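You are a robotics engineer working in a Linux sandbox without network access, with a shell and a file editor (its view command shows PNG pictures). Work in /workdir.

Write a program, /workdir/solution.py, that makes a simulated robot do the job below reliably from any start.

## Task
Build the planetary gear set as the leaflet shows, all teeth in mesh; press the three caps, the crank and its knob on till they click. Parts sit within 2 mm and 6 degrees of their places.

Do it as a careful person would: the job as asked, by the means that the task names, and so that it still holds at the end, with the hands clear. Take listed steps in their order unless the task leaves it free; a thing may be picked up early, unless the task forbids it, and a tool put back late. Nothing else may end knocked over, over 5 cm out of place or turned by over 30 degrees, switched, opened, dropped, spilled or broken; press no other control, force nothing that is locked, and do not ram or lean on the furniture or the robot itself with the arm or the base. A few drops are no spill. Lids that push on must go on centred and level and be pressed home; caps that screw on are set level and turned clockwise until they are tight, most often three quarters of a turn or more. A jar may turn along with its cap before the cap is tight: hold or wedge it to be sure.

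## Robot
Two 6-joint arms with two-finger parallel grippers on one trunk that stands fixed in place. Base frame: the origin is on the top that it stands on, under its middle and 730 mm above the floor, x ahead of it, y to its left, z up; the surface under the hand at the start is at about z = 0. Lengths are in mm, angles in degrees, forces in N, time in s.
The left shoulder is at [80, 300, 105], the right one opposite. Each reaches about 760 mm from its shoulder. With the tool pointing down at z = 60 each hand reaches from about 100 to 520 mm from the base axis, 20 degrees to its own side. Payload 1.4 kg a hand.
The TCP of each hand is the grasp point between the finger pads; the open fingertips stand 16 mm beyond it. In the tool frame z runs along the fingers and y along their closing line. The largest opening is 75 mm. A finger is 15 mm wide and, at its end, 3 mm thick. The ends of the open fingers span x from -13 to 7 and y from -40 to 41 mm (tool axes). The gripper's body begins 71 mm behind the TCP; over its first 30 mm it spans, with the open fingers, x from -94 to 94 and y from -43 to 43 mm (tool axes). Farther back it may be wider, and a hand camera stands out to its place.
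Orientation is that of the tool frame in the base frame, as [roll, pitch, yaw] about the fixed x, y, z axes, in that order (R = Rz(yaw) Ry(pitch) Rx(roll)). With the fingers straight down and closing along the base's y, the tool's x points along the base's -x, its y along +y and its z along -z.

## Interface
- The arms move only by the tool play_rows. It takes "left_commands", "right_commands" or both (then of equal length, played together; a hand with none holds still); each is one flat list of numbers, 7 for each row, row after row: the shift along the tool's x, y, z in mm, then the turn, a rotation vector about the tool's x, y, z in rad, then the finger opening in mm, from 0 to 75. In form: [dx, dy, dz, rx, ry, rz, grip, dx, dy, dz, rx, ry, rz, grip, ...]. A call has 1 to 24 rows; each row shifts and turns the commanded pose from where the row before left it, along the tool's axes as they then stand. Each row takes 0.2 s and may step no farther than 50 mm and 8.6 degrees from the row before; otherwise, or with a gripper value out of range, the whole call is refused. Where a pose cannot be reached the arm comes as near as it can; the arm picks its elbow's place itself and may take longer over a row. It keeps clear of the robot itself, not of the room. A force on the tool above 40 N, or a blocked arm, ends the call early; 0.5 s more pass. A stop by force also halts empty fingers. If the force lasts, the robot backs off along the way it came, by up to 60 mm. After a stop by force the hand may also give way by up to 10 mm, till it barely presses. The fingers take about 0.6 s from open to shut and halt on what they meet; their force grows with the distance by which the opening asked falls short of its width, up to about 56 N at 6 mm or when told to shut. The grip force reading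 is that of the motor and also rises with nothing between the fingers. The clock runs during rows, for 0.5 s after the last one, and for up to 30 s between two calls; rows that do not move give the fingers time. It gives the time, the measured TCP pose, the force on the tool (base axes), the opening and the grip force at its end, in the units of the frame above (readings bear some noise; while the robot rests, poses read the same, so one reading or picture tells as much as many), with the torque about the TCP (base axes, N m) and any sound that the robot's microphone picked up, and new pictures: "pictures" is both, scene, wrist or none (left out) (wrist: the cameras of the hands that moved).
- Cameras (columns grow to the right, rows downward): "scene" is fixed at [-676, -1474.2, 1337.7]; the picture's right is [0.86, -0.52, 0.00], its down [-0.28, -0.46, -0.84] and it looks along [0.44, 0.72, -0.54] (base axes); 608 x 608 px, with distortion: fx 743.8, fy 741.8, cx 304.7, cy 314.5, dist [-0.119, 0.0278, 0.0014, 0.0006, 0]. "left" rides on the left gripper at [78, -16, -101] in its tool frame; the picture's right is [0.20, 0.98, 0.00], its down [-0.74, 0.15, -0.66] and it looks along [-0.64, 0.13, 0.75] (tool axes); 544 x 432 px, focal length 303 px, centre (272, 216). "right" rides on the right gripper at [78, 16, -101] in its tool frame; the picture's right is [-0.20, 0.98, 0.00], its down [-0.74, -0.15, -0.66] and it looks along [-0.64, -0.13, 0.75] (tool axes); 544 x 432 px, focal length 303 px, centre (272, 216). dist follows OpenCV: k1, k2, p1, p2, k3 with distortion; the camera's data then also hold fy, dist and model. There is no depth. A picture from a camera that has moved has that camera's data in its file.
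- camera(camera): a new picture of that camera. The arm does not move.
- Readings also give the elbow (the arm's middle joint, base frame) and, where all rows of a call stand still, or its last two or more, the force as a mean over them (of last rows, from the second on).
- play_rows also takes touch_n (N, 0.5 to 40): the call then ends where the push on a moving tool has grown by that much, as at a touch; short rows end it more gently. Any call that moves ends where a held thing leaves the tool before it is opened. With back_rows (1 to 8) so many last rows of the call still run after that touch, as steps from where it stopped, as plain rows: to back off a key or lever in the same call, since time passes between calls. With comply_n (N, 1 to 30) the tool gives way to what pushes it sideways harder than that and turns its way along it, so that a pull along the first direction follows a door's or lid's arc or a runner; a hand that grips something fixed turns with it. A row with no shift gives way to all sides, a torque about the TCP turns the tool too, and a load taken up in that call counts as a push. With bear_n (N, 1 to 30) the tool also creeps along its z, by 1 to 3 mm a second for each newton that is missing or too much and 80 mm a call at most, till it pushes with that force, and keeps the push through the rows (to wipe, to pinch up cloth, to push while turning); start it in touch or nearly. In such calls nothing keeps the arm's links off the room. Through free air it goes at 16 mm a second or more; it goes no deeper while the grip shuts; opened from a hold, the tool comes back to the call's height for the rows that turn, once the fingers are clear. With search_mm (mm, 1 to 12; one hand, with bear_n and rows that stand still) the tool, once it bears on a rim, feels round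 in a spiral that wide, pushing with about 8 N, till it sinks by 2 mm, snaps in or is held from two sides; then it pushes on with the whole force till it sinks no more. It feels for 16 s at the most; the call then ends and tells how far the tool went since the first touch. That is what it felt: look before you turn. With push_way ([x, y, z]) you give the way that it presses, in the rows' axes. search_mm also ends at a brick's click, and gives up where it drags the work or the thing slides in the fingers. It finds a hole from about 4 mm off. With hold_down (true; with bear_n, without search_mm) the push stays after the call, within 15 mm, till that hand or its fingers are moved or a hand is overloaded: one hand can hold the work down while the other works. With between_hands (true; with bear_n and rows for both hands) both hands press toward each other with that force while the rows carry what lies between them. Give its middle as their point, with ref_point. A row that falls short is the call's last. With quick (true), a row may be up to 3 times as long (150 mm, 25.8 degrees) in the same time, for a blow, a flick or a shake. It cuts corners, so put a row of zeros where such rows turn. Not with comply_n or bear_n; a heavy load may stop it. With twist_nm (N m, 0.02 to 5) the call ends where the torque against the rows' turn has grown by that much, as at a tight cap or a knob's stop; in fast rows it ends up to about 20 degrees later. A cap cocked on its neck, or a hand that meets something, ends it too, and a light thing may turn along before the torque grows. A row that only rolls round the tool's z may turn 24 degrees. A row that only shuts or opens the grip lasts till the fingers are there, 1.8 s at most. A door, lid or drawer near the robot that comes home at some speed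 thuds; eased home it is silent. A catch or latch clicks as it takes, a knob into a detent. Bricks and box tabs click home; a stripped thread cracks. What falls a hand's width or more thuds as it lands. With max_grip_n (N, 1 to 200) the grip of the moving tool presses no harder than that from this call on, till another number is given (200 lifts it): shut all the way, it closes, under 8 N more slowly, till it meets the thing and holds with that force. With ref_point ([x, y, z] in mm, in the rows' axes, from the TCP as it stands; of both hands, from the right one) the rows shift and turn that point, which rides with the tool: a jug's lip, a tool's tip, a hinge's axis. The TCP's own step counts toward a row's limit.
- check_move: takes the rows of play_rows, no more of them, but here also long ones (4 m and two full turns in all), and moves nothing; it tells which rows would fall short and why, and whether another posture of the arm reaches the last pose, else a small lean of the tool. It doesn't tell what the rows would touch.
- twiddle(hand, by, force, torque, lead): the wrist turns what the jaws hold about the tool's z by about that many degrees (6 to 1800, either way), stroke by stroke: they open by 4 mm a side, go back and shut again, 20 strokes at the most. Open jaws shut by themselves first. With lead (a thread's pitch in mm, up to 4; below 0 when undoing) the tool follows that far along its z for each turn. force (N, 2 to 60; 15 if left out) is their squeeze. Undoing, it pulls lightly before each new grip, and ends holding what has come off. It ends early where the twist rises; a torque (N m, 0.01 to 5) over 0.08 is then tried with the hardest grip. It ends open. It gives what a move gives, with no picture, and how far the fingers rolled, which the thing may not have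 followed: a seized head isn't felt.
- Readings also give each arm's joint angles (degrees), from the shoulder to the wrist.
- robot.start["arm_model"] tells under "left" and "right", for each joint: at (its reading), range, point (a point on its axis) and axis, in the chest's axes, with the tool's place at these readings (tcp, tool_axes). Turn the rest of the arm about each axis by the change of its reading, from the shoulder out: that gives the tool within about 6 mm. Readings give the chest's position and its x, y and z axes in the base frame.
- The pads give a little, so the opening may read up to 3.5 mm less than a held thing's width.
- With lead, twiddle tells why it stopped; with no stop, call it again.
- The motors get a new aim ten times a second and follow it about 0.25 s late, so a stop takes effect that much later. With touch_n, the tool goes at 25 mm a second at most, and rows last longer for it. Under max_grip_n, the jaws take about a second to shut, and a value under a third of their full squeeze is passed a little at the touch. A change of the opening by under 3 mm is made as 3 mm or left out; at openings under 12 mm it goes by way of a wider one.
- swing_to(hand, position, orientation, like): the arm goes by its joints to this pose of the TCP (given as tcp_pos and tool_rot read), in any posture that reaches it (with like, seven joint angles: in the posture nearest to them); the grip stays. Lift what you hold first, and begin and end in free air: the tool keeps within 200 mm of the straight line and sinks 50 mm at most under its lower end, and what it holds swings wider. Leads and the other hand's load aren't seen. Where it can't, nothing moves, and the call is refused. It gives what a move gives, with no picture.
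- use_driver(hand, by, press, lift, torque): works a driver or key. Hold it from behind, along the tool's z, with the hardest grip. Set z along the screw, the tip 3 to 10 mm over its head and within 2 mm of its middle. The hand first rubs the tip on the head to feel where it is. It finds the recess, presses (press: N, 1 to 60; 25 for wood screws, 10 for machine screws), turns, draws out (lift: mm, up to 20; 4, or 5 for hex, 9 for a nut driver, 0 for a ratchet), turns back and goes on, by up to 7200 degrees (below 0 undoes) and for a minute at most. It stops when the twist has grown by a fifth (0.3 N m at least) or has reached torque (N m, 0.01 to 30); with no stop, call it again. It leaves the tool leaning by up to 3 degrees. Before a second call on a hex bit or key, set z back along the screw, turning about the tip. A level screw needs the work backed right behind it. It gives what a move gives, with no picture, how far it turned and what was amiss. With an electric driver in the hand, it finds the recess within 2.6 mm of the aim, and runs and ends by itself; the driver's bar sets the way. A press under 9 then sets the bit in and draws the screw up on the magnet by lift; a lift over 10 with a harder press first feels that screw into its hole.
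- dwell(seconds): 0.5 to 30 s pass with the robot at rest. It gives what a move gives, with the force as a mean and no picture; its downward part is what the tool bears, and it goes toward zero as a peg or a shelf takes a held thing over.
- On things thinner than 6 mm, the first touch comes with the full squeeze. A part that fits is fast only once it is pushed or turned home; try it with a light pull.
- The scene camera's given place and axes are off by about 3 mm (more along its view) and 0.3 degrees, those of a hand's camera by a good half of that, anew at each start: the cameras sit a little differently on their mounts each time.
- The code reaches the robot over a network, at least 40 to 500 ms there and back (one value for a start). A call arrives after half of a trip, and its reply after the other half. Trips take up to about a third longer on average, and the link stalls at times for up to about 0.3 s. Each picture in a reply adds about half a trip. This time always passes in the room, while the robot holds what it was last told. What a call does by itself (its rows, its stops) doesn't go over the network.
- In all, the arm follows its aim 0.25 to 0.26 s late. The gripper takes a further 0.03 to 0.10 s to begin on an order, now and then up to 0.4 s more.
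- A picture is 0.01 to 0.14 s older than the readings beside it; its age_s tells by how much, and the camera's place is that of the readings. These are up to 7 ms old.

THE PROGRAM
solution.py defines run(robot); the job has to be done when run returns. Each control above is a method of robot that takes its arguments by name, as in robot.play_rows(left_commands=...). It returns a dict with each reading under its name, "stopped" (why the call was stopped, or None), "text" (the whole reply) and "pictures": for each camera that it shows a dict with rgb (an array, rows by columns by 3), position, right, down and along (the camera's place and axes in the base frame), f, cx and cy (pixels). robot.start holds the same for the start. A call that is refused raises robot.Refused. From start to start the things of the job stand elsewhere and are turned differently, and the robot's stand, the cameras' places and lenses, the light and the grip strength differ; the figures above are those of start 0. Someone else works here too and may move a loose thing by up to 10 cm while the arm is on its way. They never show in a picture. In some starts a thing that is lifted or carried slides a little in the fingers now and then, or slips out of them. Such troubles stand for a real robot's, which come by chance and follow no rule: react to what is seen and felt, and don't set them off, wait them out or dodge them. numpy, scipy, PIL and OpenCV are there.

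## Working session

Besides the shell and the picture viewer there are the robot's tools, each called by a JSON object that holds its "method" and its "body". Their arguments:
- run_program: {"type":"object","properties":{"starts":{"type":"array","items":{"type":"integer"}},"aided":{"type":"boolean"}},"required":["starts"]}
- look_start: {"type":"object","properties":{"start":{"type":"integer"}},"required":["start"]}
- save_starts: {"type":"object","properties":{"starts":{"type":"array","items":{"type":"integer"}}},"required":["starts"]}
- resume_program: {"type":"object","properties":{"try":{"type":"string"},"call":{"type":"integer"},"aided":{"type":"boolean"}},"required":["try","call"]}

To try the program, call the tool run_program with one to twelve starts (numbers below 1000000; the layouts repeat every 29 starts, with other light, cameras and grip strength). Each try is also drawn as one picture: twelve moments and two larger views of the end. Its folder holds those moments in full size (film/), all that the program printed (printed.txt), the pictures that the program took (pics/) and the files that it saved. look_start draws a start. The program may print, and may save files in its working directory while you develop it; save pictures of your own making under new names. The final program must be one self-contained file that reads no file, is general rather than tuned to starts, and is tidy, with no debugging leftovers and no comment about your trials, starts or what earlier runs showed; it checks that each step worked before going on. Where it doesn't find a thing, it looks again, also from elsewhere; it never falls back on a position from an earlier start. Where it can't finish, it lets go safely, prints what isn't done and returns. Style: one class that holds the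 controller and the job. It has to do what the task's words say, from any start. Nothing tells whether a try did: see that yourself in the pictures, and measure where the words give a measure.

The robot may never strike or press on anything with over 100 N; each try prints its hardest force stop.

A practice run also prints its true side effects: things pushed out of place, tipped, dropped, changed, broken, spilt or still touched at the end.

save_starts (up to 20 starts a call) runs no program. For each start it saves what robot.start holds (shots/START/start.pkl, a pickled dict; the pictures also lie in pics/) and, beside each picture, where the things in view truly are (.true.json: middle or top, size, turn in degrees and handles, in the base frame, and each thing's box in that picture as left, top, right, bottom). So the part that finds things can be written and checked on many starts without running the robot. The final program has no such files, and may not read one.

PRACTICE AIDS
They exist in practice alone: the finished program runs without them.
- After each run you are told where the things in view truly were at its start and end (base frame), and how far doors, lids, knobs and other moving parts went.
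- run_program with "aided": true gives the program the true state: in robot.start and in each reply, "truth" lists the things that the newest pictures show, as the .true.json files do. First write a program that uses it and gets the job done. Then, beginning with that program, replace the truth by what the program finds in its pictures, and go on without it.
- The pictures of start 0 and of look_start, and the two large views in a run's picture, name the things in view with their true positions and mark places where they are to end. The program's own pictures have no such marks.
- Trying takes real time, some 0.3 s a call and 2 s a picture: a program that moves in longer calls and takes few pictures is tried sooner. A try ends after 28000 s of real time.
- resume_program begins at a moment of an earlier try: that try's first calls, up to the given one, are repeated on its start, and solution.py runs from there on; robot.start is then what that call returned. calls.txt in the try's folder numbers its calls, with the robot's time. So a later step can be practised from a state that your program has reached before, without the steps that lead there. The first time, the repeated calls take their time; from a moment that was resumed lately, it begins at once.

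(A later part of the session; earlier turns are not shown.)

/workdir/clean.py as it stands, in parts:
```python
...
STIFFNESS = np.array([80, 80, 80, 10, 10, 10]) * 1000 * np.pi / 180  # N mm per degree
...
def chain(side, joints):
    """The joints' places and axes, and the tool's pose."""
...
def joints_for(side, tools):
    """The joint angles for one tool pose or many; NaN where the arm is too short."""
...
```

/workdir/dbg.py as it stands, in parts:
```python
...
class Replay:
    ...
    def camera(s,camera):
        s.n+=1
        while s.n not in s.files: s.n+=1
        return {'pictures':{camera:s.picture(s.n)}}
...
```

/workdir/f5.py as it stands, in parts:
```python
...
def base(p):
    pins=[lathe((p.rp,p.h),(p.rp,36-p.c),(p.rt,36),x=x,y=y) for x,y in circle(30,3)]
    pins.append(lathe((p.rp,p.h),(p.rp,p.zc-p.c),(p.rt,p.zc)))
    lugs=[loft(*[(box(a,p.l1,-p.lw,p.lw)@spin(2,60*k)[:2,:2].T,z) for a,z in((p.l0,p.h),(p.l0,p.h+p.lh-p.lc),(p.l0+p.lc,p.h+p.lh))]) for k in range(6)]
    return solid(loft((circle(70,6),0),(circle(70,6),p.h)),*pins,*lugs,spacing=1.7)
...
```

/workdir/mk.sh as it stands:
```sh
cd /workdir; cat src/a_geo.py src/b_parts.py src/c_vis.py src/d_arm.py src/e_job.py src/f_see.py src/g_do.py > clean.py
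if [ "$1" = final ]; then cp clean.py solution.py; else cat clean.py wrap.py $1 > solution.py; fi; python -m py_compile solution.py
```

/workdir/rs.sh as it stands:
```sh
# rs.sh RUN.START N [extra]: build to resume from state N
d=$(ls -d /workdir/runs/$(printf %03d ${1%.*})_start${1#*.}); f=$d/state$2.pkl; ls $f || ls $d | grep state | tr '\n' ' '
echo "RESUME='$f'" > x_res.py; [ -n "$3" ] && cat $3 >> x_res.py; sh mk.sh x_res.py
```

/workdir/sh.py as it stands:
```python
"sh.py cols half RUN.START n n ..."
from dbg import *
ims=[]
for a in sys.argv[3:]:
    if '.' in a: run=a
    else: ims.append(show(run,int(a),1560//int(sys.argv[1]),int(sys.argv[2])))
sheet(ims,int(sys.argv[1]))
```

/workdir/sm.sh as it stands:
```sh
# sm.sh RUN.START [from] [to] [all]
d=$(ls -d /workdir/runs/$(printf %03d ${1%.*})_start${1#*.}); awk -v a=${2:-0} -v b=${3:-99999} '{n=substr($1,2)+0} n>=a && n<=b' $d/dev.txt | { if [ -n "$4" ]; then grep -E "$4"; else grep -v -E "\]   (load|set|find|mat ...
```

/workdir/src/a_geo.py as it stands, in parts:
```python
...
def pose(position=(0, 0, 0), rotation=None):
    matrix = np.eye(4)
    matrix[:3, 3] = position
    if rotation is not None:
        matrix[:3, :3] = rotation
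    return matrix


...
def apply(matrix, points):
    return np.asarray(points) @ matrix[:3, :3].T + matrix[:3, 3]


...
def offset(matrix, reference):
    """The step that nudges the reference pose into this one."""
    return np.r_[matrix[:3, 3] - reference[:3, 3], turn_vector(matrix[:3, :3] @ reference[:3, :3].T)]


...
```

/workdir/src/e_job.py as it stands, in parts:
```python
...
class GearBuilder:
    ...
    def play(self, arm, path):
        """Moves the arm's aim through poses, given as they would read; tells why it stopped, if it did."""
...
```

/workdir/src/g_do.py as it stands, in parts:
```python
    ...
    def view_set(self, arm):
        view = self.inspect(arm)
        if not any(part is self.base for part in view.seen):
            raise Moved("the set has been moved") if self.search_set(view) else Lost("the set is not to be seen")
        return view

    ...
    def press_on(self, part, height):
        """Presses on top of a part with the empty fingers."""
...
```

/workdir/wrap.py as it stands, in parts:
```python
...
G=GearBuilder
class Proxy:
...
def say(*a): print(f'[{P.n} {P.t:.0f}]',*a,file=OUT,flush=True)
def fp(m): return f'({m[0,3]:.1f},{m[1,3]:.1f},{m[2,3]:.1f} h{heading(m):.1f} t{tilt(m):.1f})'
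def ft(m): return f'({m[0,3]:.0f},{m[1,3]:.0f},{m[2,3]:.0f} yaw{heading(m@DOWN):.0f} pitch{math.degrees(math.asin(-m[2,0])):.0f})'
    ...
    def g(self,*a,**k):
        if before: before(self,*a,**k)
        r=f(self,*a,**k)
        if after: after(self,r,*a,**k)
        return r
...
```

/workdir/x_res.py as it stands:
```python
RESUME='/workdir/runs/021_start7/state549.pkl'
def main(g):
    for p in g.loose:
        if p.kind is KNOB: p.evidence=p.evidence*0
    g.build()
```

{"method": "run_program", "body": {"starts": [8,9,10,11,12,13,14,15]}}

```text
start 8: the program ran to its end; ended at 1700 s after 1050 calls; force stops 0; side effects: none; picture: runs/023_start8/film.png
truly, at the start (base frame, mm): gear base middle [359.0, 4.0, 18.0], turned -55.0 degrees; ring gear middle [414.0, 217.0, 6.0], turned -78.0 degrees; planet gear middle [220.0, -86.0, 6.0], turned 85.0 degrees; planet gear middle [199.0, -152.0, 6.0], turned 70.0 degrees; planet gear middle [201.0, -246.0, 6.0], turned 156.0 degrees; sun gear middle [318.0, -273.0, 21.0], turned 174.0 degrees; planet carrier middle [200.0, 71.0, 4.0], turned 21.0 degrees; pin cap middle [373.0, 126.0, 6.0], turned -177.0 degrees; pin cap middle [303.0, 161.0, 6.0], turned 141.0 degrees; pin cap middle [475.0, -57.0, 6.0], turned -177.0 degrees; crank arm middle [321.0, -176.0, 9.0], turned 36.0 degrees; crank knob middle [236.0, -33.0, 7.0], turned -125.0 degrees; square stem middle [435.0, -380.0, 60.0], turned -90.0 degrees; vise head middle [340.0, -355.0, 23.0], turned -98.0 degrees; brass sleeve middle [350.0, -425.0, 18.0], turned -82.0 degrees; rotary crank middle [267.0, -369.0, 12.0], turned -80.0 degrees
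truly, at the end (base frame, mm): gear base middle [360.0, 4.0, 18.0], turned -55.0 degrees; ring gear middle [360.0, 4.0, 15.0], turned -36.0 degrees; planet gear middle [385.0, 22.0, 15.0], turned -76.0 degrees; planet gear middle [363.0, -26.0, 15.0], turned 105.0 degrees; planet gear middle [333.0, 16.0, 15.0], turned -164.0 degrees; sun gear middle [360.0, 4.0, 30.0], turned 132.0 degrees; planet carrier middle [354.0, 7.0, 25.0], turned 65.0 degrees; pin cap middle [333.0, 17.0, 36.0], turned 159.0 degrees; pin cap middle [385.0, 21.0, 36.0], turned -27.0 degrees; pin cap middle [363.0, -26.0, 36.0], turned -24.0 degrees; crank arm middle [372.0, -9.0, 52.0], turned -48.0 degrees; crank knob middle [385.0, -24.0, 64.0], turned -167.0 degrees; knurled nut middle [270.0, -450.0, 7.0], turned 90.0 degrees; rotary crank middle [267.0, -369.0, 12.0], turned -80.0 degrees; brass sleeve middle [350.0, -425.0, 18.0], turned -82.0 degrees; vise head middle [340.0, -355.0, 23.0], turned -98.0 degrees
Setback: no hand can take the pin cap to its place.
Setback: something is in the way of the right hand.
Setback: something is in the way of the right hand.
Setback: the pin cap is no longer there.
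Setback: no hand can take the pin cap to its place.
Setback: the pin cap is no longer there.
Setback: no hand can take the pin cap to its place.
Setback: the pin cap is no longer there.
Setback: the set is not to be seen.
Setback: the crank knob is not in its place.
Setback: no hand can take the crank knob to its place.
Setback: no hand can take the crank knob to its place.
Setback: no hand can take the crank knob to its place.
Setback: no hand can take the crank knob to its place.
Setback: the crank knob is not to be seen.
Setback: the crank knob is no longer there.
Setback: no hand can take the crank knob to its place.
Setback: the crank knob is no longer there.
Setback: no hand can take the crank knob to its place.
Not done: crank knob.

start 9: the program ran to its end; ended at 770 s after 567 calls; force stops 0; side effects: none; picture: runs/023_start9/film.png
truly, at the start (base frame, mm): gear base middle [375.0, -14.0, 18.0], turned -89.0 degrees; ring gear middle [351.0, 212.0, 6.0], turned -169.0 degrees; planet gear middle [144.0, 3.0, 6.0], turned 125.0 degrees; planet gear middle [266.0, -37.0, 6.0], turned 85.0 degrees; planet gear middle [450.0, -194.0, 6.0], turned 168.0 degrees; sun gear middle [177.0, -163.0, 21.0], turned 131.0 degrees; planet carrier middle [127.0, 146.0, 4.0], turned -95.0 degrees; pin cap middle [142.0, -72.0, 6.0], turned 87.0 degrees; pin cap middle [439.0, 80.0, 6.0], turned 98.0 degrees; pin cap middle [374.0, -228.0, 6.0], turned -165.0 degrees; crank arm middle [263.0, -130.0, 9.0], turned 27.0 degrees; crank knob middle [252.0, 100.0, 7.0], turned 142.0 degrees; square stem middle [435.0, -380.0, 60.0], turned -90.0 degrees; vise head middle [340.0, -355.0, 23.0], turned -98.0 degrees; brass sleeve middle [350.0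, -425.0, 18.0], turned -82.0 degrees; rotary crank middle [267.0, -369.0, 12.0], turned -80.0 degrees
truly, at the end (base frame, mm): gear base middle [376.0, -16.0, 18.0], turned -89.0 degrees; ring gear middle [376.0, -16.0, 15.0], turned -30.0 degrees; planet gear middle [362.0, -42.0, 15.0], turned 102.0 degrees; planet gear middle [361.0, 10.0, 15.0], turned -18.0 degrees; planet gear middle [406.0, -15.0, 15.0], turned -110.0 degrees; sun gear middle [376.0, -15.0, 30.0], turned -175.0 degrees; planet carrier middle [373.0, -10.0, 25.0], turned 31.0 degrees; pin cap middle [406.0, -15.0, 36.0], turned -5.0 degrees; pin cap middle [361.0, 10.0, 36.0], turned -121.0 degrees; pin cap middle [361.0, -42.0, 36.0], turned -34.0 degrees; crank arm middle [379.0, -33.0, 52.0], turned -82.0 degrees; crank knob middle [381.0, -53.0, 64.0], turned -76.0 degrees; knurled nut middle [270.0, -450.0, 7.0], turned 90.0 degrees; rotary crank middle [267.0, -369.0, 12.0], turned -80.0 degrees; brass sleeve middle [350.0, -425.0, 18.0], turned -82.0 degrees; vise head middle [340.0, -355.0, 23.0], turned -98.0 degrees
Setback: the crank did not go on.
Not done: crank knob.

start 10: the program ran to its end; ended at 1015 s after 714 calls; force stops 0; side effects: none; picture: runs/023_start10/film.png
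truly, at the start (base frame, mm): gear base middle [360.0, -10.0, 18.0], turned -90.0 degrees; ring gear middle [388.0, 148.0, 6.0], turned 30.0 degrees; planet gear middle [383.0, -157.0, 6.0], turned -53.0 degrees; planet gear middle [298.0, -212.0, 6.0], turned 169.0 degrees; planet gear middle [341.0, -283.0, 6.0], turned -6.0 degrees; sun gear middle [162.0, 11.0, 21.0], turned -9.0 degrees; planet carrier middle [139.0, 174.0, 4.0], turned -79.0 degrees; pin cap middle [252.0, -151.0, 6.0], turned 15.0 degrees; pin cap middle [456.0, -104.0, 6.0], turned 4.0 degrees; pin cap middle [232.0, -87.0, 6.0], turned 134.0 degrees; crank arm middle [223.0, -213.0, 9.0], turned -79.0 degrees; crank knob middle [418.0, -264.0, 7.0], turned 146.0 degrees; square stem middle [435.0, -380.0, 60.0], turned -90.0 degrees; vise head middle [340.0, -355.0, 23.0], turned -98.0 degrees; brass sleeve middle [350.0, -425.0, 18.0], turned -82.0 degrees; rotary crank middle [267.0, -369.0, 12.0], turned -80.0 degrees
truly, at the end (base frame, mm): gear base middle [359.0, -14.0, 18.0], turned -87.0 degrees; ring gear middle [359.0, -14.0, 15.0], turned 121.0 degrees; planet gear middle [390.0, -12.0, 15.0], turned -77.0 degrees; planet gear middle [343.0, 11.0, 15.0], turned -106.0 degrees; planet gear middle [346.0, -41.0, 15.0], turned 74.0 degrees; sun gear middle [359.0, -14.0, 30.0], turned -173.0 degrees; planet carrier middle [357.0, -20.0, 25.0], turned 153.0 degrees; pin cap middle [343.0, 11.0, 36.0], turned -169.0 degrees; pin cap middle [346.0, -41.0, 36.0], turned -39.0 degrees; pin cap middle [389.0, -12.0, 36.0], turned 169.0 degrees; crank arm middle [362.0, -31.0, 52.0], turned -83.0 degrees; crank knob middle [364.0, -51.0, 64.0], turned 152.0 degrees; knurled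 nut middle [270.0, -450.0, 7.0], turned 90.0 degrees; rotary crank middle [267.0, -369.0, 12.0], turned -80.0 degrees; brass sleeve middle [350.0, -425.0, 18.0], turned -82.0 degrees; vise head middle [340.0, -355.0, 23.0], turned -98.0 degrees
Setback: the planet gear does not line up.
Setback: the pin cap did not go on.
Setback: something is in the way of the right hand.
Setback: something is in the way of the right hand.
Not done: crank knob.

start 11: the program ran to its end; ended at 1458 s after 975 calls; force stops 0; side effects: none; picture: runs/023_start11/film.png
truly, at the start (base frame, mm): gear base middle [415.0, 144.0, 18.0], turned -93.0 degrees; ring gear middle [407.0, 323.0, 6.0], turned -136.0 degrees; planet gear middle [198.0, -10.0, 6.0], turned 156.0 degrees; planet gear middle [113.0, -13.0, 6.0], turned 165.0 degrees; planet gear middle [408.0, -25.0, 6.0], turned 15.0 degrees; sun gear middle [346.0, -13.0, 21.0], turned 48.0 degrees; planet carrier middle [278.0, 188.0, 4.0], turned -88.0 degrees; pin cap middle [184.0, 244.0, 6.0], turned 10.0 degrees; pin cap middle [456.0, 49.0, 6.0], turned 113.0 degrees; pin cap middle [298.0, 304.0, 6.0], turned 51.0 degrees; crank arm middle [205.0, 72.0, 9.0], turned -104.0 degrees; crank knob middle [494.0, 25.0, 7.0], turned 162.0 degrees; brass sleeve middle [400.0, -275.0, 18.0], turned -82.0 degrees; vise head middle [390.0, -205.0, 23.0], turned -98.0 degrees; knurled nut middle [320.0, -300.0, 7.0], turned 90.0 degrees; vise pedestal middle [420.0, -420.0, 16.0], turned -90.0 degrees
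truly, at the end (base frame, mm): gear base middle [416.0, 141.0, 18.0], turned -92.0 degrees; ring gear middle [416.0, 140.0, 15.0], turned -2.0 degrees; planet gear middle [400.0, 115.0, 15.0], turned 14.0 degrees; planet gear middle [402.0, 167.0, 15.0], turned 74.0 degrees; planet gear middle [446.0, 139.0, 15.0], turned -47.0 degrees; sun gear middle [416.0, 140.0, 30.0], turned -124.0 degrees; planet carrier middle [412.0, 134.0, 25.0], turned 147.0 degrees; pin cap middle [400.0, 115.0, 36.0], turned -108.0 degrees; pin cap middle [402.0, 167.0, 36.0], turned -23.0 degrees; pin cap middle [446.0, 139.0, 36.0], turned 121.0 degrees; crank arm middle [401.0, 150.0, 52.0], turned 146.0 degrees; crank knob middle [494.0, 25.0, 7.0], turned 162.0 degrees; jaw shaft middle [305.0, -430.0, 24.0], turned 90.0 degrees; knurled nut middle [320.0, -300.0, 7.0], turned 90.0 degrees; vise pedestal middle [420.0, -420.0, 16.0], turned -90.0 degrees; brass sleeve middle [400.0, -275.0, 18.0], turned -82.0 degrees
Setback: the pin cap does not line up.
Setback: the pin cap does not line up.
Setback: no hand can take the crank knob to its place.
Setback: no hand can take the crank knob to its place.
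Setback: no hand can take the crank knob to its place.
Setback: no hand can take the crank knob to its place.
Setback: no hand can take the crank knob to its place.
Setback: no hand can take the crank knob to its place.
Setback: no hand can take the crank knob to its place.
Setback: no hand can take the crank knob to its place.
Setback: no hand can take the crank knob to its place.
Setback: no hand can take the crank knob to its place.
Setback: no hand can take the crank knob to its place.
Setback: no hand can take the crank knob to its place.
Setback: no hand can take the crank knob to its place.
Setback: no hand can take the crank knob to its place.
Not done: crank knob.

start 12: the program ran to its end; ended at 1417 s after 968 calls; force stops 0; side effects: none; picture: runs/023_start12/film.png
truly, at the start (base frame, mm): gear base middle [433.0, 59.0, 18.0], turned -175.0 degrees; ring gear middle [455.0, 258.0, 6.0], turned -86.0 degrees; planet gear middle [364.0, -127.0, 6.0], turned 46.0 degrees; planet gear middle [299.0, -191.0, 6.0], turned -139.0 degrees; planet gear middle [284.0, -58.0, 6.0], turned -140.0 degrees; sun gear middle [591.0, -230.0, 21.0], turned -56.0 degrees; planet carrier middle [289.0, 201.0, 4.0], turned -28.0 degrees; pin cap middle [492.0, -91.0, 6.0], turned -10.0 degrees; pin cap middle [158.0, -33.0, 6.0], turned -139.0 degrees; pin cap middle [233.0, 121.0, 6.0], turned 143.0 degrees; crank arm middle [528.0, -223.0, 9.0], turned -98.0 degrees; crank knob middle [446.0, -218.0, 7.0], turned 5.0 degrees; vise head middle [390.0, -305.0, 23.0], turned -98.0 degrees; square stem middle [485.0, -330.0, 60.0], turned -90.0 degrees; brass sleeve middle [400.0, -375.0, 18.0], turned -82.0 degrees; rotary crank middle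 [317.0, -319.0, 12.0], turned -80.0 degrees
truly, at the end (base frame, mm): gear base middle [433.0, 62.0, 18.0], turned -179.0 degrees; ring gear middle [433.0, 62.0, 15.0], turned 81.0 degrees; planet gear middle [406.0, 77.0, 15.0], turned 105.0 degrees; planet gear middle [434.0, 32.0, 15.0], turned -16.0 degrees; planet gear middle [459.0, 78.0, 15.0], turned -136.0 degrees; sun gear middle [433.0, 62.0, 30.0], turned 31.0 degrees; planet carrier middle [427.0, 65.0, 25.0], turned 61.0 degrees; pin cap middle [433.0, 32.0, 36.0], turned 11.0 degrees; pin cap middle [407.0, 77.0, 36.0], turned 72.0 degrees; pin cap middle [458.0, 78.0, 36.0], turned 7.0 degrees; crank arm middle [442.0, 47.0, 52.0], turned -60.0 degrees; crank knob middle [445.0, -20.0, 10.0], turned 102.0 degrees; knurled nut middle [320.0, -400.0, 7.0], turned 90.0 degrees; jaw shaft middle [305.0, -530.0, 24.0], turned 90.0 degrees; rotary crank middle [317.0, -319.0, 12.0], turned -80.0 degrees; brass sleeve middle [400.0, -375.0, 18.0], turned -82.0 degrees
Setback: the planet carrier did not go on.
Setback: the crank knob is not in its place.
Setback: the crank knob does not line up.
Setback: the crank knob is not in its place.
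Setback: no hand can take the crank knob to its place.
Setback: no hand can take the crank knob to its place.
Setback: no hand can take the crank knob to its place.
Setback: no hand can take the crank knob to its place.
Setback: no hand can take the crank knob to its place.
Not done: crank knob.

start 13: the program ran to its end; ended at 1420 s after 730 calls; force stops 0; side effects: none; picture: runs/023_start13/film.png
truly, at the start (base frame, mm): gear base middle [399.0, 256.0, 18.0], turned 174.0 degrees; ring gear middle [422.0, 420.0, 6.0], turned -107.0 degrees; planet gear middle [377.0, 23.0, 6.0], turned -128.0 degrees; planet gear middle [225.0, -5.0, 6.0], turned -155.0 degrees; planet gear middle [248.0, 156.0, 6.0], turned 118.0 degrees; sun gear middle [283.0, 94.0, 21.0], turned 114.0 degrees; pin cap middle [202.0, 191.0, 6.0], turned -89.0 degrees; pin cap middle [218.0, 288.0, 6.0], turned -142.0 degrees; crank arm middle [150.0, 267.0, 9.0], turned -77.0 degrees; crank knob middle [497.0, 143.0, 7.0], turned 27.0 degrees; vise pedestal middle [420.0, -320.0, 16.0], turned -90.0 degrees; jaw shaft middle [305.0, -330.0, 24.0], turned 90.0 degrees; brass sleeve middle [400.0, -175.0, 18.0], turned -82.0 degrees; knurled nut middle [320.0, -200.0, 7.0], turned 90.0 degrees; square stem middle [485.0, -130.0, 60.0], turned -90.0 degrees; vise head middle [390.0, -105.0, 23.0], turned -98.0 degrees
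truly, at the end (base frame, mm): gear base middle [399.0, 257.0, 18.0], turned 174.0 degrees; ring gear middle [398.0, 257.0, 15.0], turned 55.0 degrees; planet gear middle [426.0, 269.0, 15.0], turned -140.0 degrees; planet gear middle [395.0, 227.0, 15.0], turned 69.0 degrees; planet gear middle [374.0, 274.0, 15.0], turned 71.0 degrees; sun gear middle [399.0, 257.0, 30.0], turned 144.0 degrees; planet carrier middle [405.0, 260.0, 25.0], turned -65.0 degrees; pin cap middle [426.0, 269.0, 36.0], turned 12.0 degrees; pin cap middle [396.0, 227.0, 36.0], turned 99.0 degrees; pin cap middle [374.0, 274.0, 36.0], turned -137.0 degrees; crank arm middle [150.0, 267.0, 9.0], turned -77.0 degrees; crank knob middle [497.0, 143.0, 7.0], turned 27.0 degrees; bobbin rest middle [322.0, -518.0, 23.0], turned -93.0 degrees; sight screen middle [447.0, -539.0, 33.0], turned -86.0 degrees; knurled nut middle [320.0, -200.0, 7.0], turned 90.0 degrees; brass sleeve middle [400.0, -175.0, 18.0], turned -82.0 degrees
Setback: the sun gear did not go on.
Setback: no hand can take the crank to its place.
Setback: no hand can take the crank to its place.
Setback: no hand can take the crank to its place.
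Setback: the crank is no longer there.
Setback: no hand can take the crank to its place.
Setback: no hand can take the crank to its place.
Setback: no hand can take the crank to its place.
Setback: no hand can take the crank to its place.
Setback: the fingers did not close on the crank.
Setback: the fingers did not close on the crank.
Setback: the fingers did not close on the crank.
Setback: the fingers did not close on the crank.
Setback: the fingers did not close on the crank.
Setback: the fingers did not close on the crank.
Not done: crank, crank knob.

start 14: the program ran to its end; ended at 1520 s after 891 calls; force stops 0; side effects: none; picture: runs/023_start14/film.png
truly, at the start (base frame, mm): gear base middle [347.0, 12.0, 18.0], turned -101.0 degrees; ring gear middle [400.0, 164.0, 6.0], turned 86.0 degrees; planet gear middle [109.0, -50.0, 6.0], turned 68.0 degrees; planet gear middle [370.0, -227.0, 6.0], turned -54.0 degrees; planet gear middle [399.0, -134.0, 6.0], turned 51.0 degrees; sun gear middle [221.0, -55.0, 21.0], turned -10.0 degrees; planet carrier middle [262.0, 239.0, 4.0], turned 56.0 degrees; pin cap middle [224.0, 112.0, 6.0], turned -164.0 degrees; pin cap middle [181.0, 260.0, 6.0], turned -31.0 degrees; pin cap middle [352.0, 283.0, 6.0], turned 22.0 degrees; crank arm middle [214.0, -139.0, 9.0], turned 109.0 degrees; square stem middle [435.0, -330.0, 60.0], turned -90.0 degrees; vise head middle [340.0, -305.0, 23.0], turned -98.0 degrees; brass sleeve middle [350.0, -375.0, 18.0], turned -82.0 degrees; rotary crank middle [267.0, -319.0, 12.0], turned -80.0 degrees; knurled nut middle [270.0, -400.0, 7.0], turned 90.0 degrees
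truly, at the end (base frame, mm): gear base middle [343.0, 11.0, 18.0], turned -101.0 degrees; ring gear middle [343.0, 11.0, 15.0], turned -51.0 degrees; planet gear middle [324.0, -12.0, 15.0], turned -88.0 degrees; planet gear middle [333.0, 39.0, 15.0], turned 2.0 degrees; planet gear middle [373.0, 5.0, 15.0], turned 3.0 degrees; planet carrier middle [350.0, 9.0, 25.0], turned -100.0 degrees; pin cap middle [334.0, 39.0, 36.0], turned -96.0 degrees; pin cap middle [373.0, 5.0, 36.0], turned 0.0 degrees; pin cap middle [324.0, -12.0, 36.0], turned -101.0 degrees; crank arm middle [340.0, -7.0, 52.0], turned -100.0 degrees; crank knob middle [337.0, -27.0, 63.0], turned 170.0 degrees; knurled nut middle [270.0, -400.0, 7.0], turned 90.0 degrees; jaw shaft middle [255.0, -530.0, 24.0], turned 90.0 degrees; brass sleeve middle [350.0, -375.0, 18.0], turned -82.0 degrees; rotary crank middle [267.0, -319.0, 12.0], turned -80.0 degrees; vise pedestal middle [370.0, -520.0, 16.0], turned -90.0 degrees
Setback: the set is not to be seen.
Setback: the set is not to be seen.
Setback: the set is not to be seen.
Setback: the set is not to be seen.
Setback: the set is not to be seen.
Setback: the set is not to be seen.
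Setback: the set is not to be seen.
Setback: the set is not to be seen.
Setback: the set is not to be seen.
Setback: the set is not to be seen.
Setback: the set is not to be seen.
Setback: the set is not to be seen.
Setback: the set is not to be seen.
Not done: crank knob.

start 15: the program ran to its end; ended at 1673 s after 1227 calls; force stops 0; side effects: none; picture: runs/023_start15/film.png
truly, at the start (base frame, mm): gear base middle [455.0, 123.0, 18.0], turned -90.0 degrees; ring gear middle [446.0, 420.0, 6.0], turned 143.0 degrees; planet gear middle [271.0, -43.0, 6.0], turned -53.0 degrees; planet gear middle [297.0, 99.0, 6.0], turned -170.0 degrees; sun gear middle [589.0, -125.0, 21.0], turned 178.0 degrees; planet carrier middle [303.0, 313.0, 4.0], turned 124.0 degrees; pin cap middle [210.0, -49.0, 6.0], turned -49.0 degrees; pin cap middle [421.0, 316.0, 6.0], turned 71.0 degrees; pin cap middle [245.0, 157.0, 6.0], turned 126.0 degrees; crank arm middle [303.0, 156.0, 9.0], turned -167.0 degrees; crank knob middle [345.0, 70.0, 7.0], turned 111.0 degrees; brass sleeve middle [400.0, -275.0, 18.0], turned -82.0 degrees; vise head middle [390.0, -205.0, 23.0], turned -98.0 degrees; knurled nut middle [320.0, -300.0, 7.0], turned 90.0 degrees; vise pedestal middle [420.0, -420.0, 16.0], turned -90.0 degrees; jaw shaft middle [305.0, -430.0, 24.0], turned 90.0 degrees
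truly, at the end (base frame, mm): gear base middle [457.0, 126.0, 18.0], turned -90.0 degrees; ring gear middle [457.0, 126.0, 15.0], turned -80.0 degrees; planet gear middle [443.0, 99.0, 15.0], turned 163.0 degrees; planet gear middle [487.0, 126.0, 15.0], turned -44.0 degrees; planet gear middle [442.0, 151.0, 15.0], turned 104.0 degrees; sun gear middle [457.0, 125.0, 30.0], turned 64.0 degrees; planet carrier middle [464.0, 126.0, 25.0], turned -89.0 degrees; pin cap middle [487.0, 126.0, 36.0], turned 10.0 degrees; pin cap middle [442.0, 151.0, 36.0], turned 11.0 degrees; pin cap middle [442.0, 99.0, 36.0], turned -37.0 degrees; crank arm middle [441.0, 133.0, 52.0], turned 154.0 degrees; crank knob middle [423.0, 142.0, 63.0], turned 67.0 degrees; jaw shaft middle [305.0, -430.0, 24.0], turned 90.0 degrees; knurled nut middle [320.0, -300.0, 7.0], turned 90.0 degrees; bobbin rest middle [322.0, -618.0, 23.0], turned -93.0 degrees; vise pedestal middle [420.0, -420.0, 16.0], turned -90.0 degrees
Setback: the planet gear did not go on.
Setback: the planet gear did not go on.
Setback: the crank did not go on.
Setback: the crank did not go on.
Setback: the crank did not go on.
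Setback: the crank did not go on.
Setback: the crank did not go on.
Setback: the crank did not go on.
Setback: the crank did not go on.
Setback: the crank did not go on.
Setback: the crank knob did not go on.
Setback: the crank knob did not go on.
Setback: the crank knob does not line up.
Setback: the crank knob did not go on.
Setback: the crank knob did not go on.
Setback: the crank knob did not go on.
Setback: the crank knob did not go on.
The gear set is built.
```

```bash
cd /workdir; for s in 8 9 10 12 14; do echo == $s; n=$(grep "SEAT crank [0-9-]" runs/023_start$s/dev.txt | tail -1 | sed 's/^\[\([0-9]*\) .*/\1/'); W=135 sh sm.sh 23.$s $n 9999 "PLAN|>>|lowered|lined|press|SEAT|turned|PRESS|wiggle|SLID" | head -22; done
```

```text
== 8
[667 983] SEAT crank 0.6 True
[667 983] PLAN crank knob (234.2,-40.9,7.5 h54.1 t90.0) left (246,-24,16 yaw-126 pitch30)
[692] >> Setback: the set is not to be seen.
[746 1116]   lined (0.7,-37.8,50.5 h-14.4) (381,-30,84 yaw-154 pitch-59) [-0.05  0.2  11.71 -0.05 -0.12  0.03]
[748 1118]   wiggle 1.2000000000000002 3.5 [ 0.7 -0.5  2.8] 78.9
[750 1123]   wiggle 2.0 7.0 [-0.4  0.6  1. ] 79.4
[752 1128]   wiggle 2.8000000000000003 10.5 [-0.2 -0.5  0.5] 78.8
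[755 1134]   lowered 0.9 [ 1.94  1.56  1.12 -0.14  0.06  0.23]
[758 1139]   press 20 F [1.38, -1.69, 19.75] peak [-1.5 -1.2 -8. ] after [ 0.  -0.5 -0.2  0.5  0.4 -0.1] 
[761 1145]   press 28 F [1.94, -1.38, 27.31] peak [ -2.8   0.2 -12.5] after [ 0.5  0.5  0.7  0.2 -0.4 -0. ] 
[764 1148] SEAT crank knob None False
[764] >> Setback: the crank knob is not in its place.
[794] >> Setback: no hand can take the crank knob to its place.
[823] >> Setback: no hand can take the crank knob to its place.
[852] >> Setback: no hand can take the crank knob to its place.
[881 1365] PLAN crank knob (460.7,-104.6 h2.3) right (461,-106,25 yaw107 pitch-0)
[885] >> Setback: no hand can take the crank knob to its place.
[916] >> Setback: the crank knob is not to be seen.
[945 1489] PLAN crank knob (448.3,31.2,7.5 h44.7 t90.0) left (459,42,18 yaw-135 pitch-0) rest (237.4,-69.6,7.5 h74.7 t90.0)
[949 1504] PLAN crank knob (341.0,-88.3 h44.7) right (340,-89,25 yaw45 pitch-0)
[955] >> Setback: the crank knob is no longer there.
[986] >> Setback: no hand can take the crank knob to its place.
== 9
[455 624] SEAT crank 0.1 True
[455 624] PLAN crank knob (250.1,106.7,7.5 h-36.9 t90.0) right (266,95,17 yaw143 pitch25)
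[519 699]   lined (1.7,-37.5,50.5 h108.2) (390,-58,81 yaw-75 pitch-64) [-0.08  0.1  11.73  0.04  0.03 -0.1 ]
[525 705]   lowered 1.3 [0.72 0.64 2.   0.23 0.04 0.13]
[528 710]   press 20 F [-1.71, -0.9, 19.35] peak [ 0.9 -2.9 -7.3] after [ 0.7 -2.  -1.   0.5  0.7 -0.8] 
[531 716]   press 28 F [-1.52, -0.35, 28.25] peak [-0.3 -1.8 -9.2] after [ 3.2 -1.6 -0.3  0.7  0.5 -0.4] 
[534 719] SEAT crank knob 0.3 False
[534 719] PRESS_ON crank knob 0.3254526706937112
[547 740]   press 28 F [-0.9, -0.73, 25.26] peak [-2.4 -4.8 -8.8] after [ 0.8 -1.1  0.7 -0.2  0.   0.6] 
[549 742] SEAT crank knob 3.8 False
[549 742] PRESS_ON crank knob 3.802457063484877
[564 762]   press 28 F [-0.63, -0.05, 25.94] peak [  1.5  -8.5 -12.3] after [ 1.3 -1.9 -0.7 -0.   0.4 -0.5] 
[566 764] SEAT crank knob 0.1 False
[567] >> Not done: crank knob.
== 10
[618 867] SEAT crank 1.2 True
[618 867] PLAN crank knob (400.4,-255.8,7.5 h-32.7 t90.0) right (411,-263,18 yaw-33 pitch-0) rest (191.6,5.4,7.5 h-32.7 t90.0)
[645 908] PLAN crank knob (191.8,5.7,7.5 h-31.9 t90.0) right (209,-5,16 yaw148 pitch30)
[670 950]   lined (6.1,-37.7,50.5 h-21.9) (344,-45,81 yaw163 pitch-60) [-0.14  0.09 10.89 -0.1  -0.11  0.27]
[673 954]   lowered 0.9 [-0.14  1.01  1.31  0.18 -0.14 -0.26]
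[676 960]   press 20 F [0.65, -1.79, 19.61] peak [ -2.1  -2.5 -10. ] after [-2.2 -1.9 -0.4 -0.6 -0.  -0.9] 
[679 966]   press 28 F [0.96, 0.57, 26.61] peak [ -4.1  -3.1 -15.4] after [-0.6 -2.2 -0.9 -0.1 -0.2 -0.7] 
[682 968] SEAT crank knob -7.2 False
[682 968] PRESS_ON crank knob -7.164121304270592
[706] >> Setback: something is in the way of the right hand.
[707 1002] SEAT crank knob 2.0 False
[707 1002] PRESS_ON crank knob 2.0027377094685095
[711] >> Setback: something is in the way of the right hand.
[712 1007] SEAT crank knob 0.8 False
[714] >> Not done: crank knob.
== 12
[524 695] SEAT crank 0.7 True
[524 695] PLAN crank knob (456.8,-216.5,7.5 h-173.6 t90.0) right (436,-219,16 yaw6 pitch30)
[557 736]   load [-5.2  -1.67  9.84 -0.51 25.51  0.21] 0.88/53 SLID [ 1.04 -1.04]
[603 780]   lined (-2.0,-38.7,50.5 h-63.0) (443,28,94 yaw146 pitch-32) [-0.11  0.01 12.05 -0.   -0.04 -0.06]
[608 785]   lowered 1.6 [ 1.21 -2.22  1.8  -0.65 -0.79 -0.11]
[611 790]   press 20 F [-0.53, -3.11, 18.47] peak [-2.3 -1.1 -8.3] after [-1.1 -0.8  2.2 -0.8  0.1 -0.3] 
[614 796]   press 28 F [0.69, -1.63, 25.61] peak [ -5.1  -1.6 -15.1] after [-1.5 -2.3 -2.4 -0.3  0.3 -0.4] 
[617 798] SEAT crank knob None False
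[617] >> Setback: the crank knob is not in its place.
[648 855] PLAN crank knob (545.4,-205.0,7.5 h129.3 t90.0) right (532,-189,16 yaw-51 pitch30)
[674 897]   load [-3.42 -0.19  5.48  0.04 16.94 -5.39] 0.95/35 SLID [ 1.36 -1.36]
[706] >> Setback: the crank knob does not line up.
[717 949]   lined (-3.3,-37.5,50.5 h-49.9) (441,30,94 yaw151 pitch-35) [ 0.21  0.02 12.04 -0.12  0.04 -0.15]
[719 951]   wiggle 1.2000000000000002 3.5 [0.1 0.  0.5] 87.0
[721 956]   wiggle 2.0 7.0 [3.2 4.6 1.4] 86.7
[723 961]   wiggle 2.8000000000000003 10.5 [1.5 2.4 1.1] 86.9
[725 966]   lowered -3.2 [-3.51  1.17 -4.66  0.01  0.76  0.27]
[728 972]   press 20 F [0.31, -0.11, 19.37] peak [-5.5 -2.9 -9.8] after [-2.9 -1.  -2.3 -0.3 -0.2 -0.1] 
[729 976]   press 28 F None peak [ 0.1 -0.6 -1.3] after [ 2.7 -2.5  2.4 -0.9 -1.8 -0.8] 
[732 978] SEAT crank knob None False
[732] >> Setback: the crank knob is not in its place.
[763] >> Setback: no hand can take the crank knob to its place.
== 14
[459 698] SEAT crank 1.0 True
[459 698] PLAN crank knob (283.7,-145.4,7.5 h-108.9 t90.0) right (278,-163,17 yaw71 pitch20)
[517 772]   lined (-32.8,18.7,50.5 h-120.8) (317,-27,80 yaw168 pitch-70) [-0.08  0.38 11.9   0.17 -0.17  0.1 ]
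[522 778]   lowered 1.3 [-0.01  0.95  1.6   0.68 -0.6   0.  ]
[525 784]   press 20 F [-0.47, -0.44, 22.0] peak [-0.7  0.5 -9.5] after [-0.2 -2.1 -0.3  0.4  0.2 -0.1] SNAP
[525 784]   turned 0.0
[528] >> Setback: the set is not to be seen.
[561] >> Setback: the set is not to be seen.
[591] >> Setback: the set is not to be seen.
[621] >> Setback: the set is not to be seen.
[651] >> Setback: the set is not to be seen.
[681] >> Setback: the set is not to be seen.
[711] >> Setback: the set is not to be seen.
[741] >> Setback: the set is not to be seen.
[771] >> Setback: the set is not to be seen.
[801] >> Setback: the set is not to be seen.
[831] >> Setback: the set is not to be seen.
[861] >> Setback: the set is not to be seen.
[891] >> Setback: the set is not to be seen.
[891] >> Not done: crank knob.
```

```bash
cd /workdir && python sh.py 5 48 23.8 690 742 764 23.9 515 534 549 566 23.10 666 682 707 23.12 557 600 617 23.14 514 528
```

```text
(no output)
```

View /workdir/v/a.png

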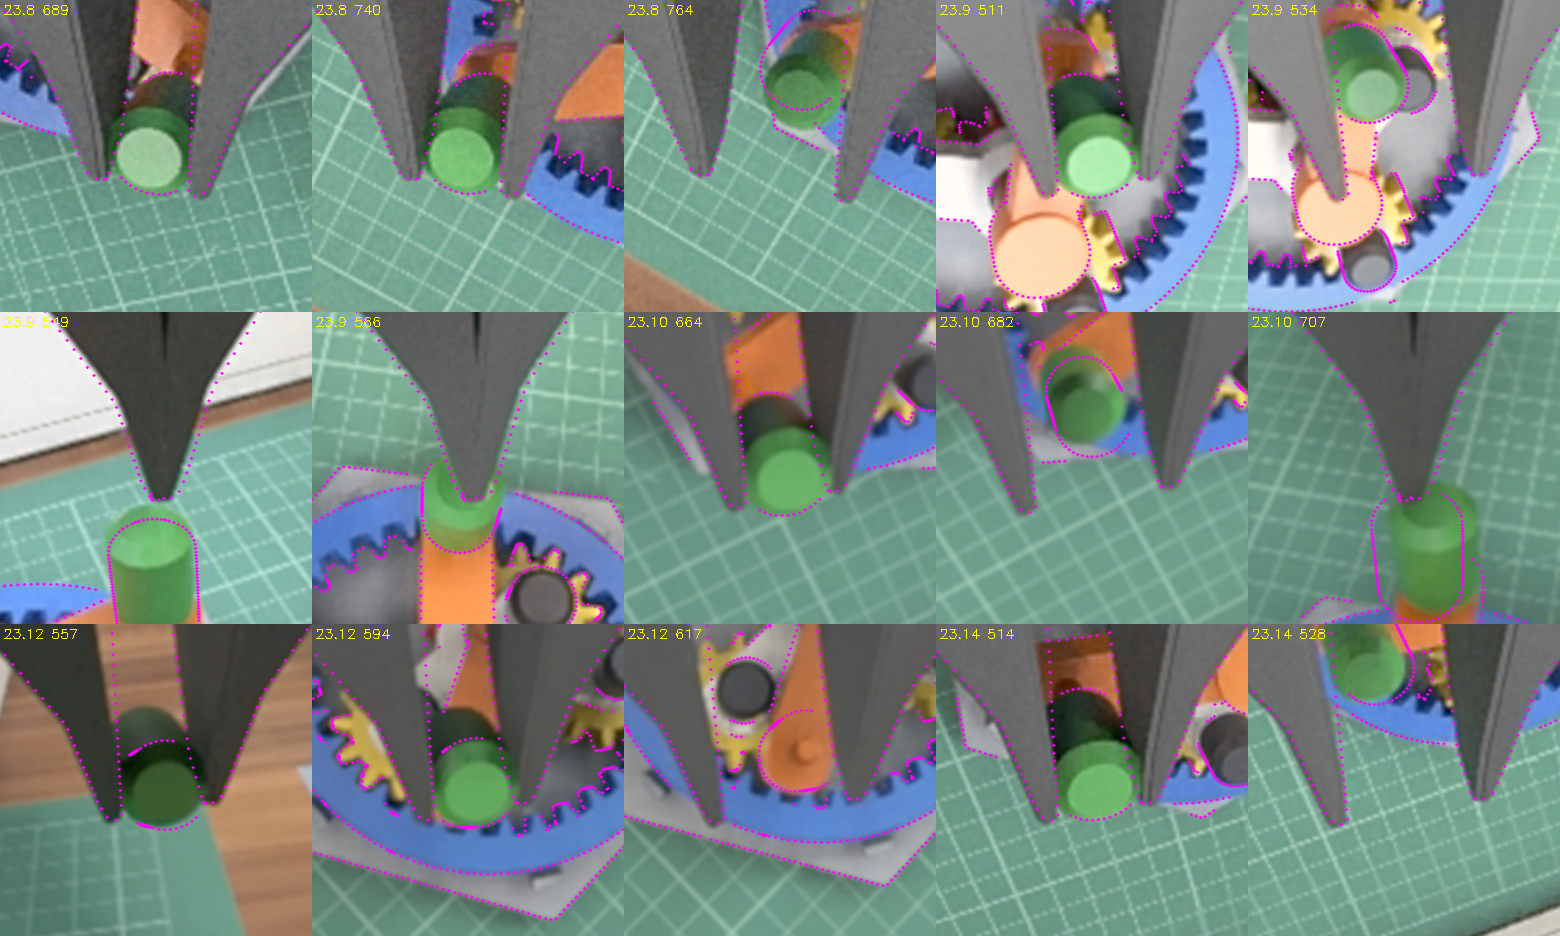

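```bash
cd /workdir && cat > x_k.py <<'E'
def press(self, arm, force):
    joints = joints_for(arm.side, arm.read)
    places, axes, tool = chain(arm.side, joints)
    r0=arm.read; self.robot.camera(camera=arm.name); last=0
    say('tool',ft(self.tool(arm)),'knob',fp(self.base.pose@self.fitted[-1].seat))
    for f in (8,16,22,27,31,35):
        torques = -f * np.cross(axes, apply(tool, [0, 0, 13]) - places)[:, 2]
        strain = 1.06 * torques / STIFFNESS
        path=[chain(arm.side, joints + s*strain)[2] for s in np.linspace(last/f,1,5)[1:]]; last=f
        st=self.play(arm,path+path[-1:]*3)
        say('f',f,self.reply.get(arm.name+'_mean force'),'tip',apply(arm.read,[0,0,14])-apply(r0,[0,0,14]),'rot',offset(arm.read,r0)[3:],self.clicks,st)
        self.robot.camera(camera=arm.name)
        if st: break
    self.play(arm,[chain(arm.side, joints + s*strain)[2] for s in (.8,.6,.4,.2,0)])
    self.robot.camera(camera=arm.name)
G.press=press
def main(g):
    p=g.fitted[-1]; g.view_set(p.arm); g.press_on(p,1.0)
E
sh rs.sh 23.9 533 x_k.py
```

```text
/workdir/runs/023_start9/state533.pkl
```

{"method": "resume_program", "body": {"try": "023_start9", "call": 533}}

```text
start 9: the program ran to its end; ended at 750 s after 26 calls; force stops 0; side effects: none; picture: runs/024_start9/film.png
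truly, at the start (base frame, mm): gear base middle [375.0, -14.0, 18.0], turned -89.0 degrees; ring gear middle [351.0, 212.0, 6.0], turned -169.0 degrees; planet gear middle [144.0, 3.0, 6.0], turned 125.0 degrees; planet gear middle [266.0, -37.0, 6.0], turned 85.0 degrees; planet gear middle [450.0, -194.0, 6.0], turned 168.0 degrees; sun gear middle [177.0, -163.0, 21.0], turned 131.0 degrees; planet carrier middle [127.0, 146.0, 4.0], turned -95.0 degrees; pin cap middle [142.0, -72.0, 6.0], turned 87.0 degrees; pin cap middle [439.0, 80.0, 6.0], turned 98.0 degrees; pin cap middle [374.0, -228.0, 6.0], turned -165.0 degrees; crank arm middle [263.0, -130.0, 9.0], turned 27.0 degrees; crank knob middle [252.0, 100.0, 7.0], turned 142.0 degrees; square stem middle [435.0, -380.0, 60.0], turned -90.0 degrees; vise head middle [340.0, -355.0, 23.0], turned -98.0 degrees; brass sleeve middle [350.0, -425.0, 18.0], turned -82.0 degrees; rotary crank middle [267.0, -369.0, 12.0], turned -80.0 degrees
truly, at the end (base frame, mm): gear base middle [376.0, -16.0, 18.0], turned -89.0 degrees; ring gear middle [377.0, -16.0, 15.0], turned -30.0 degrees; planet gear middle [362.0, -42.0, 15.0], turned 103.0 degrees; planet gear middle [361.0, 10.0, 15.0], turned -17.0 degrees; planet gear middle [407.0, -15.0, 15.0], turned -110.0 degrees; sun gear middle [376.0, -15.0, 30.0], turned -175.0 degrees; planet carrier middle [373.0, -10.0, 25.0], turned 31.0 degrees; pin cap middle [406.0, -15.0, 36.0], turned -5.0 degrees; pin cap middle [361.0, 10.0, 36.0], turned -121.0 degrees; pin cap middle [361.0, -42.0, 36.0], turned -34.0 degrees; crank arm middle [379.0, -33.0, 52.0], turned -83.0 degrees; crank knob middle [381.0, -53.0, 63.0], turned -75.0 degrees; gear set leaflet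 middle [594.0, -10.0, 133.0], turned -90.0 degrees; vise head middle [340.0, -355.0, 23.0], turned -98.0 degrees; square stem middle [435.0, -380.0, 60.0], turned -90.0 degrees; rotary crank middle [267.0, -369.0, 12.0], turned -80.0 degrees
```

```bash
cd /workdir; W=170 sh sm.sh 24.9 0 9999 "\] f |tool|snap|PRESS"; python - <<'E'
import glob,cv2,numpy as np
f=sorted(glob.glob('/workdir/runs/024_start9/pics/*.png'))[-8:]
ims=[cv2.resize(cv2.imread(x)[70:270,172:372][::-1,::-1],None,fx=1.9,fy=1.9,interpolation=cv2.INTER_CUBIC) for x in f]
cv2.imwrite('/workdir/v/a.png',np.vstack([np.hstack(ims[:4]),np.hstack(ims[4:])]))
E
```

```text
[534 0] PRESS_ON crank knob 1.0
[544 734] tool (388,-50,89 yaw-9 pitch15) knob (387.9,-48.5,50.3 h110.6 t0.1)
[545 736] f 8 [-1.76, -2.3, 6.21] tip [ 0.02 -2.25 -1.18] rot [-0.62 -0.08 -0.02] 4 None
[547 738] f 16 [-0.91, -1.11, 14.5] tip [-1.37 -3.35 -3.29] rot [-1.04  0.3   0.08] 4 None
[549 740] f 22 [-1.82, -1.25, 20.11] tip [-0.78 -3.81 -4.39] rot [-1.33  0.36  0.12] 4 None
[551 743] f 27 [-1.32, -1.39, 24.99] tip [-2.09 -5.   -6.9 ] rot [-1.74  0.84  0.33] 4 None
[553 745] f 31 [-0.44, -0.81, 28.53] tip [ -2.03  -6.04 -10.5 ] rot [-1.91  0.97  0.3 ] 4 None
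[555 747]       [] 7 z 75.5 F [-0.8, -1.0, 32.8] o 0.0  heard: snap
[555 747] f 35 [-0.9, -1.05, 32.05] tip [ -2.39  -5.83 -11.6 ] rot [-2.26  1.24  0.32] 5 None
```

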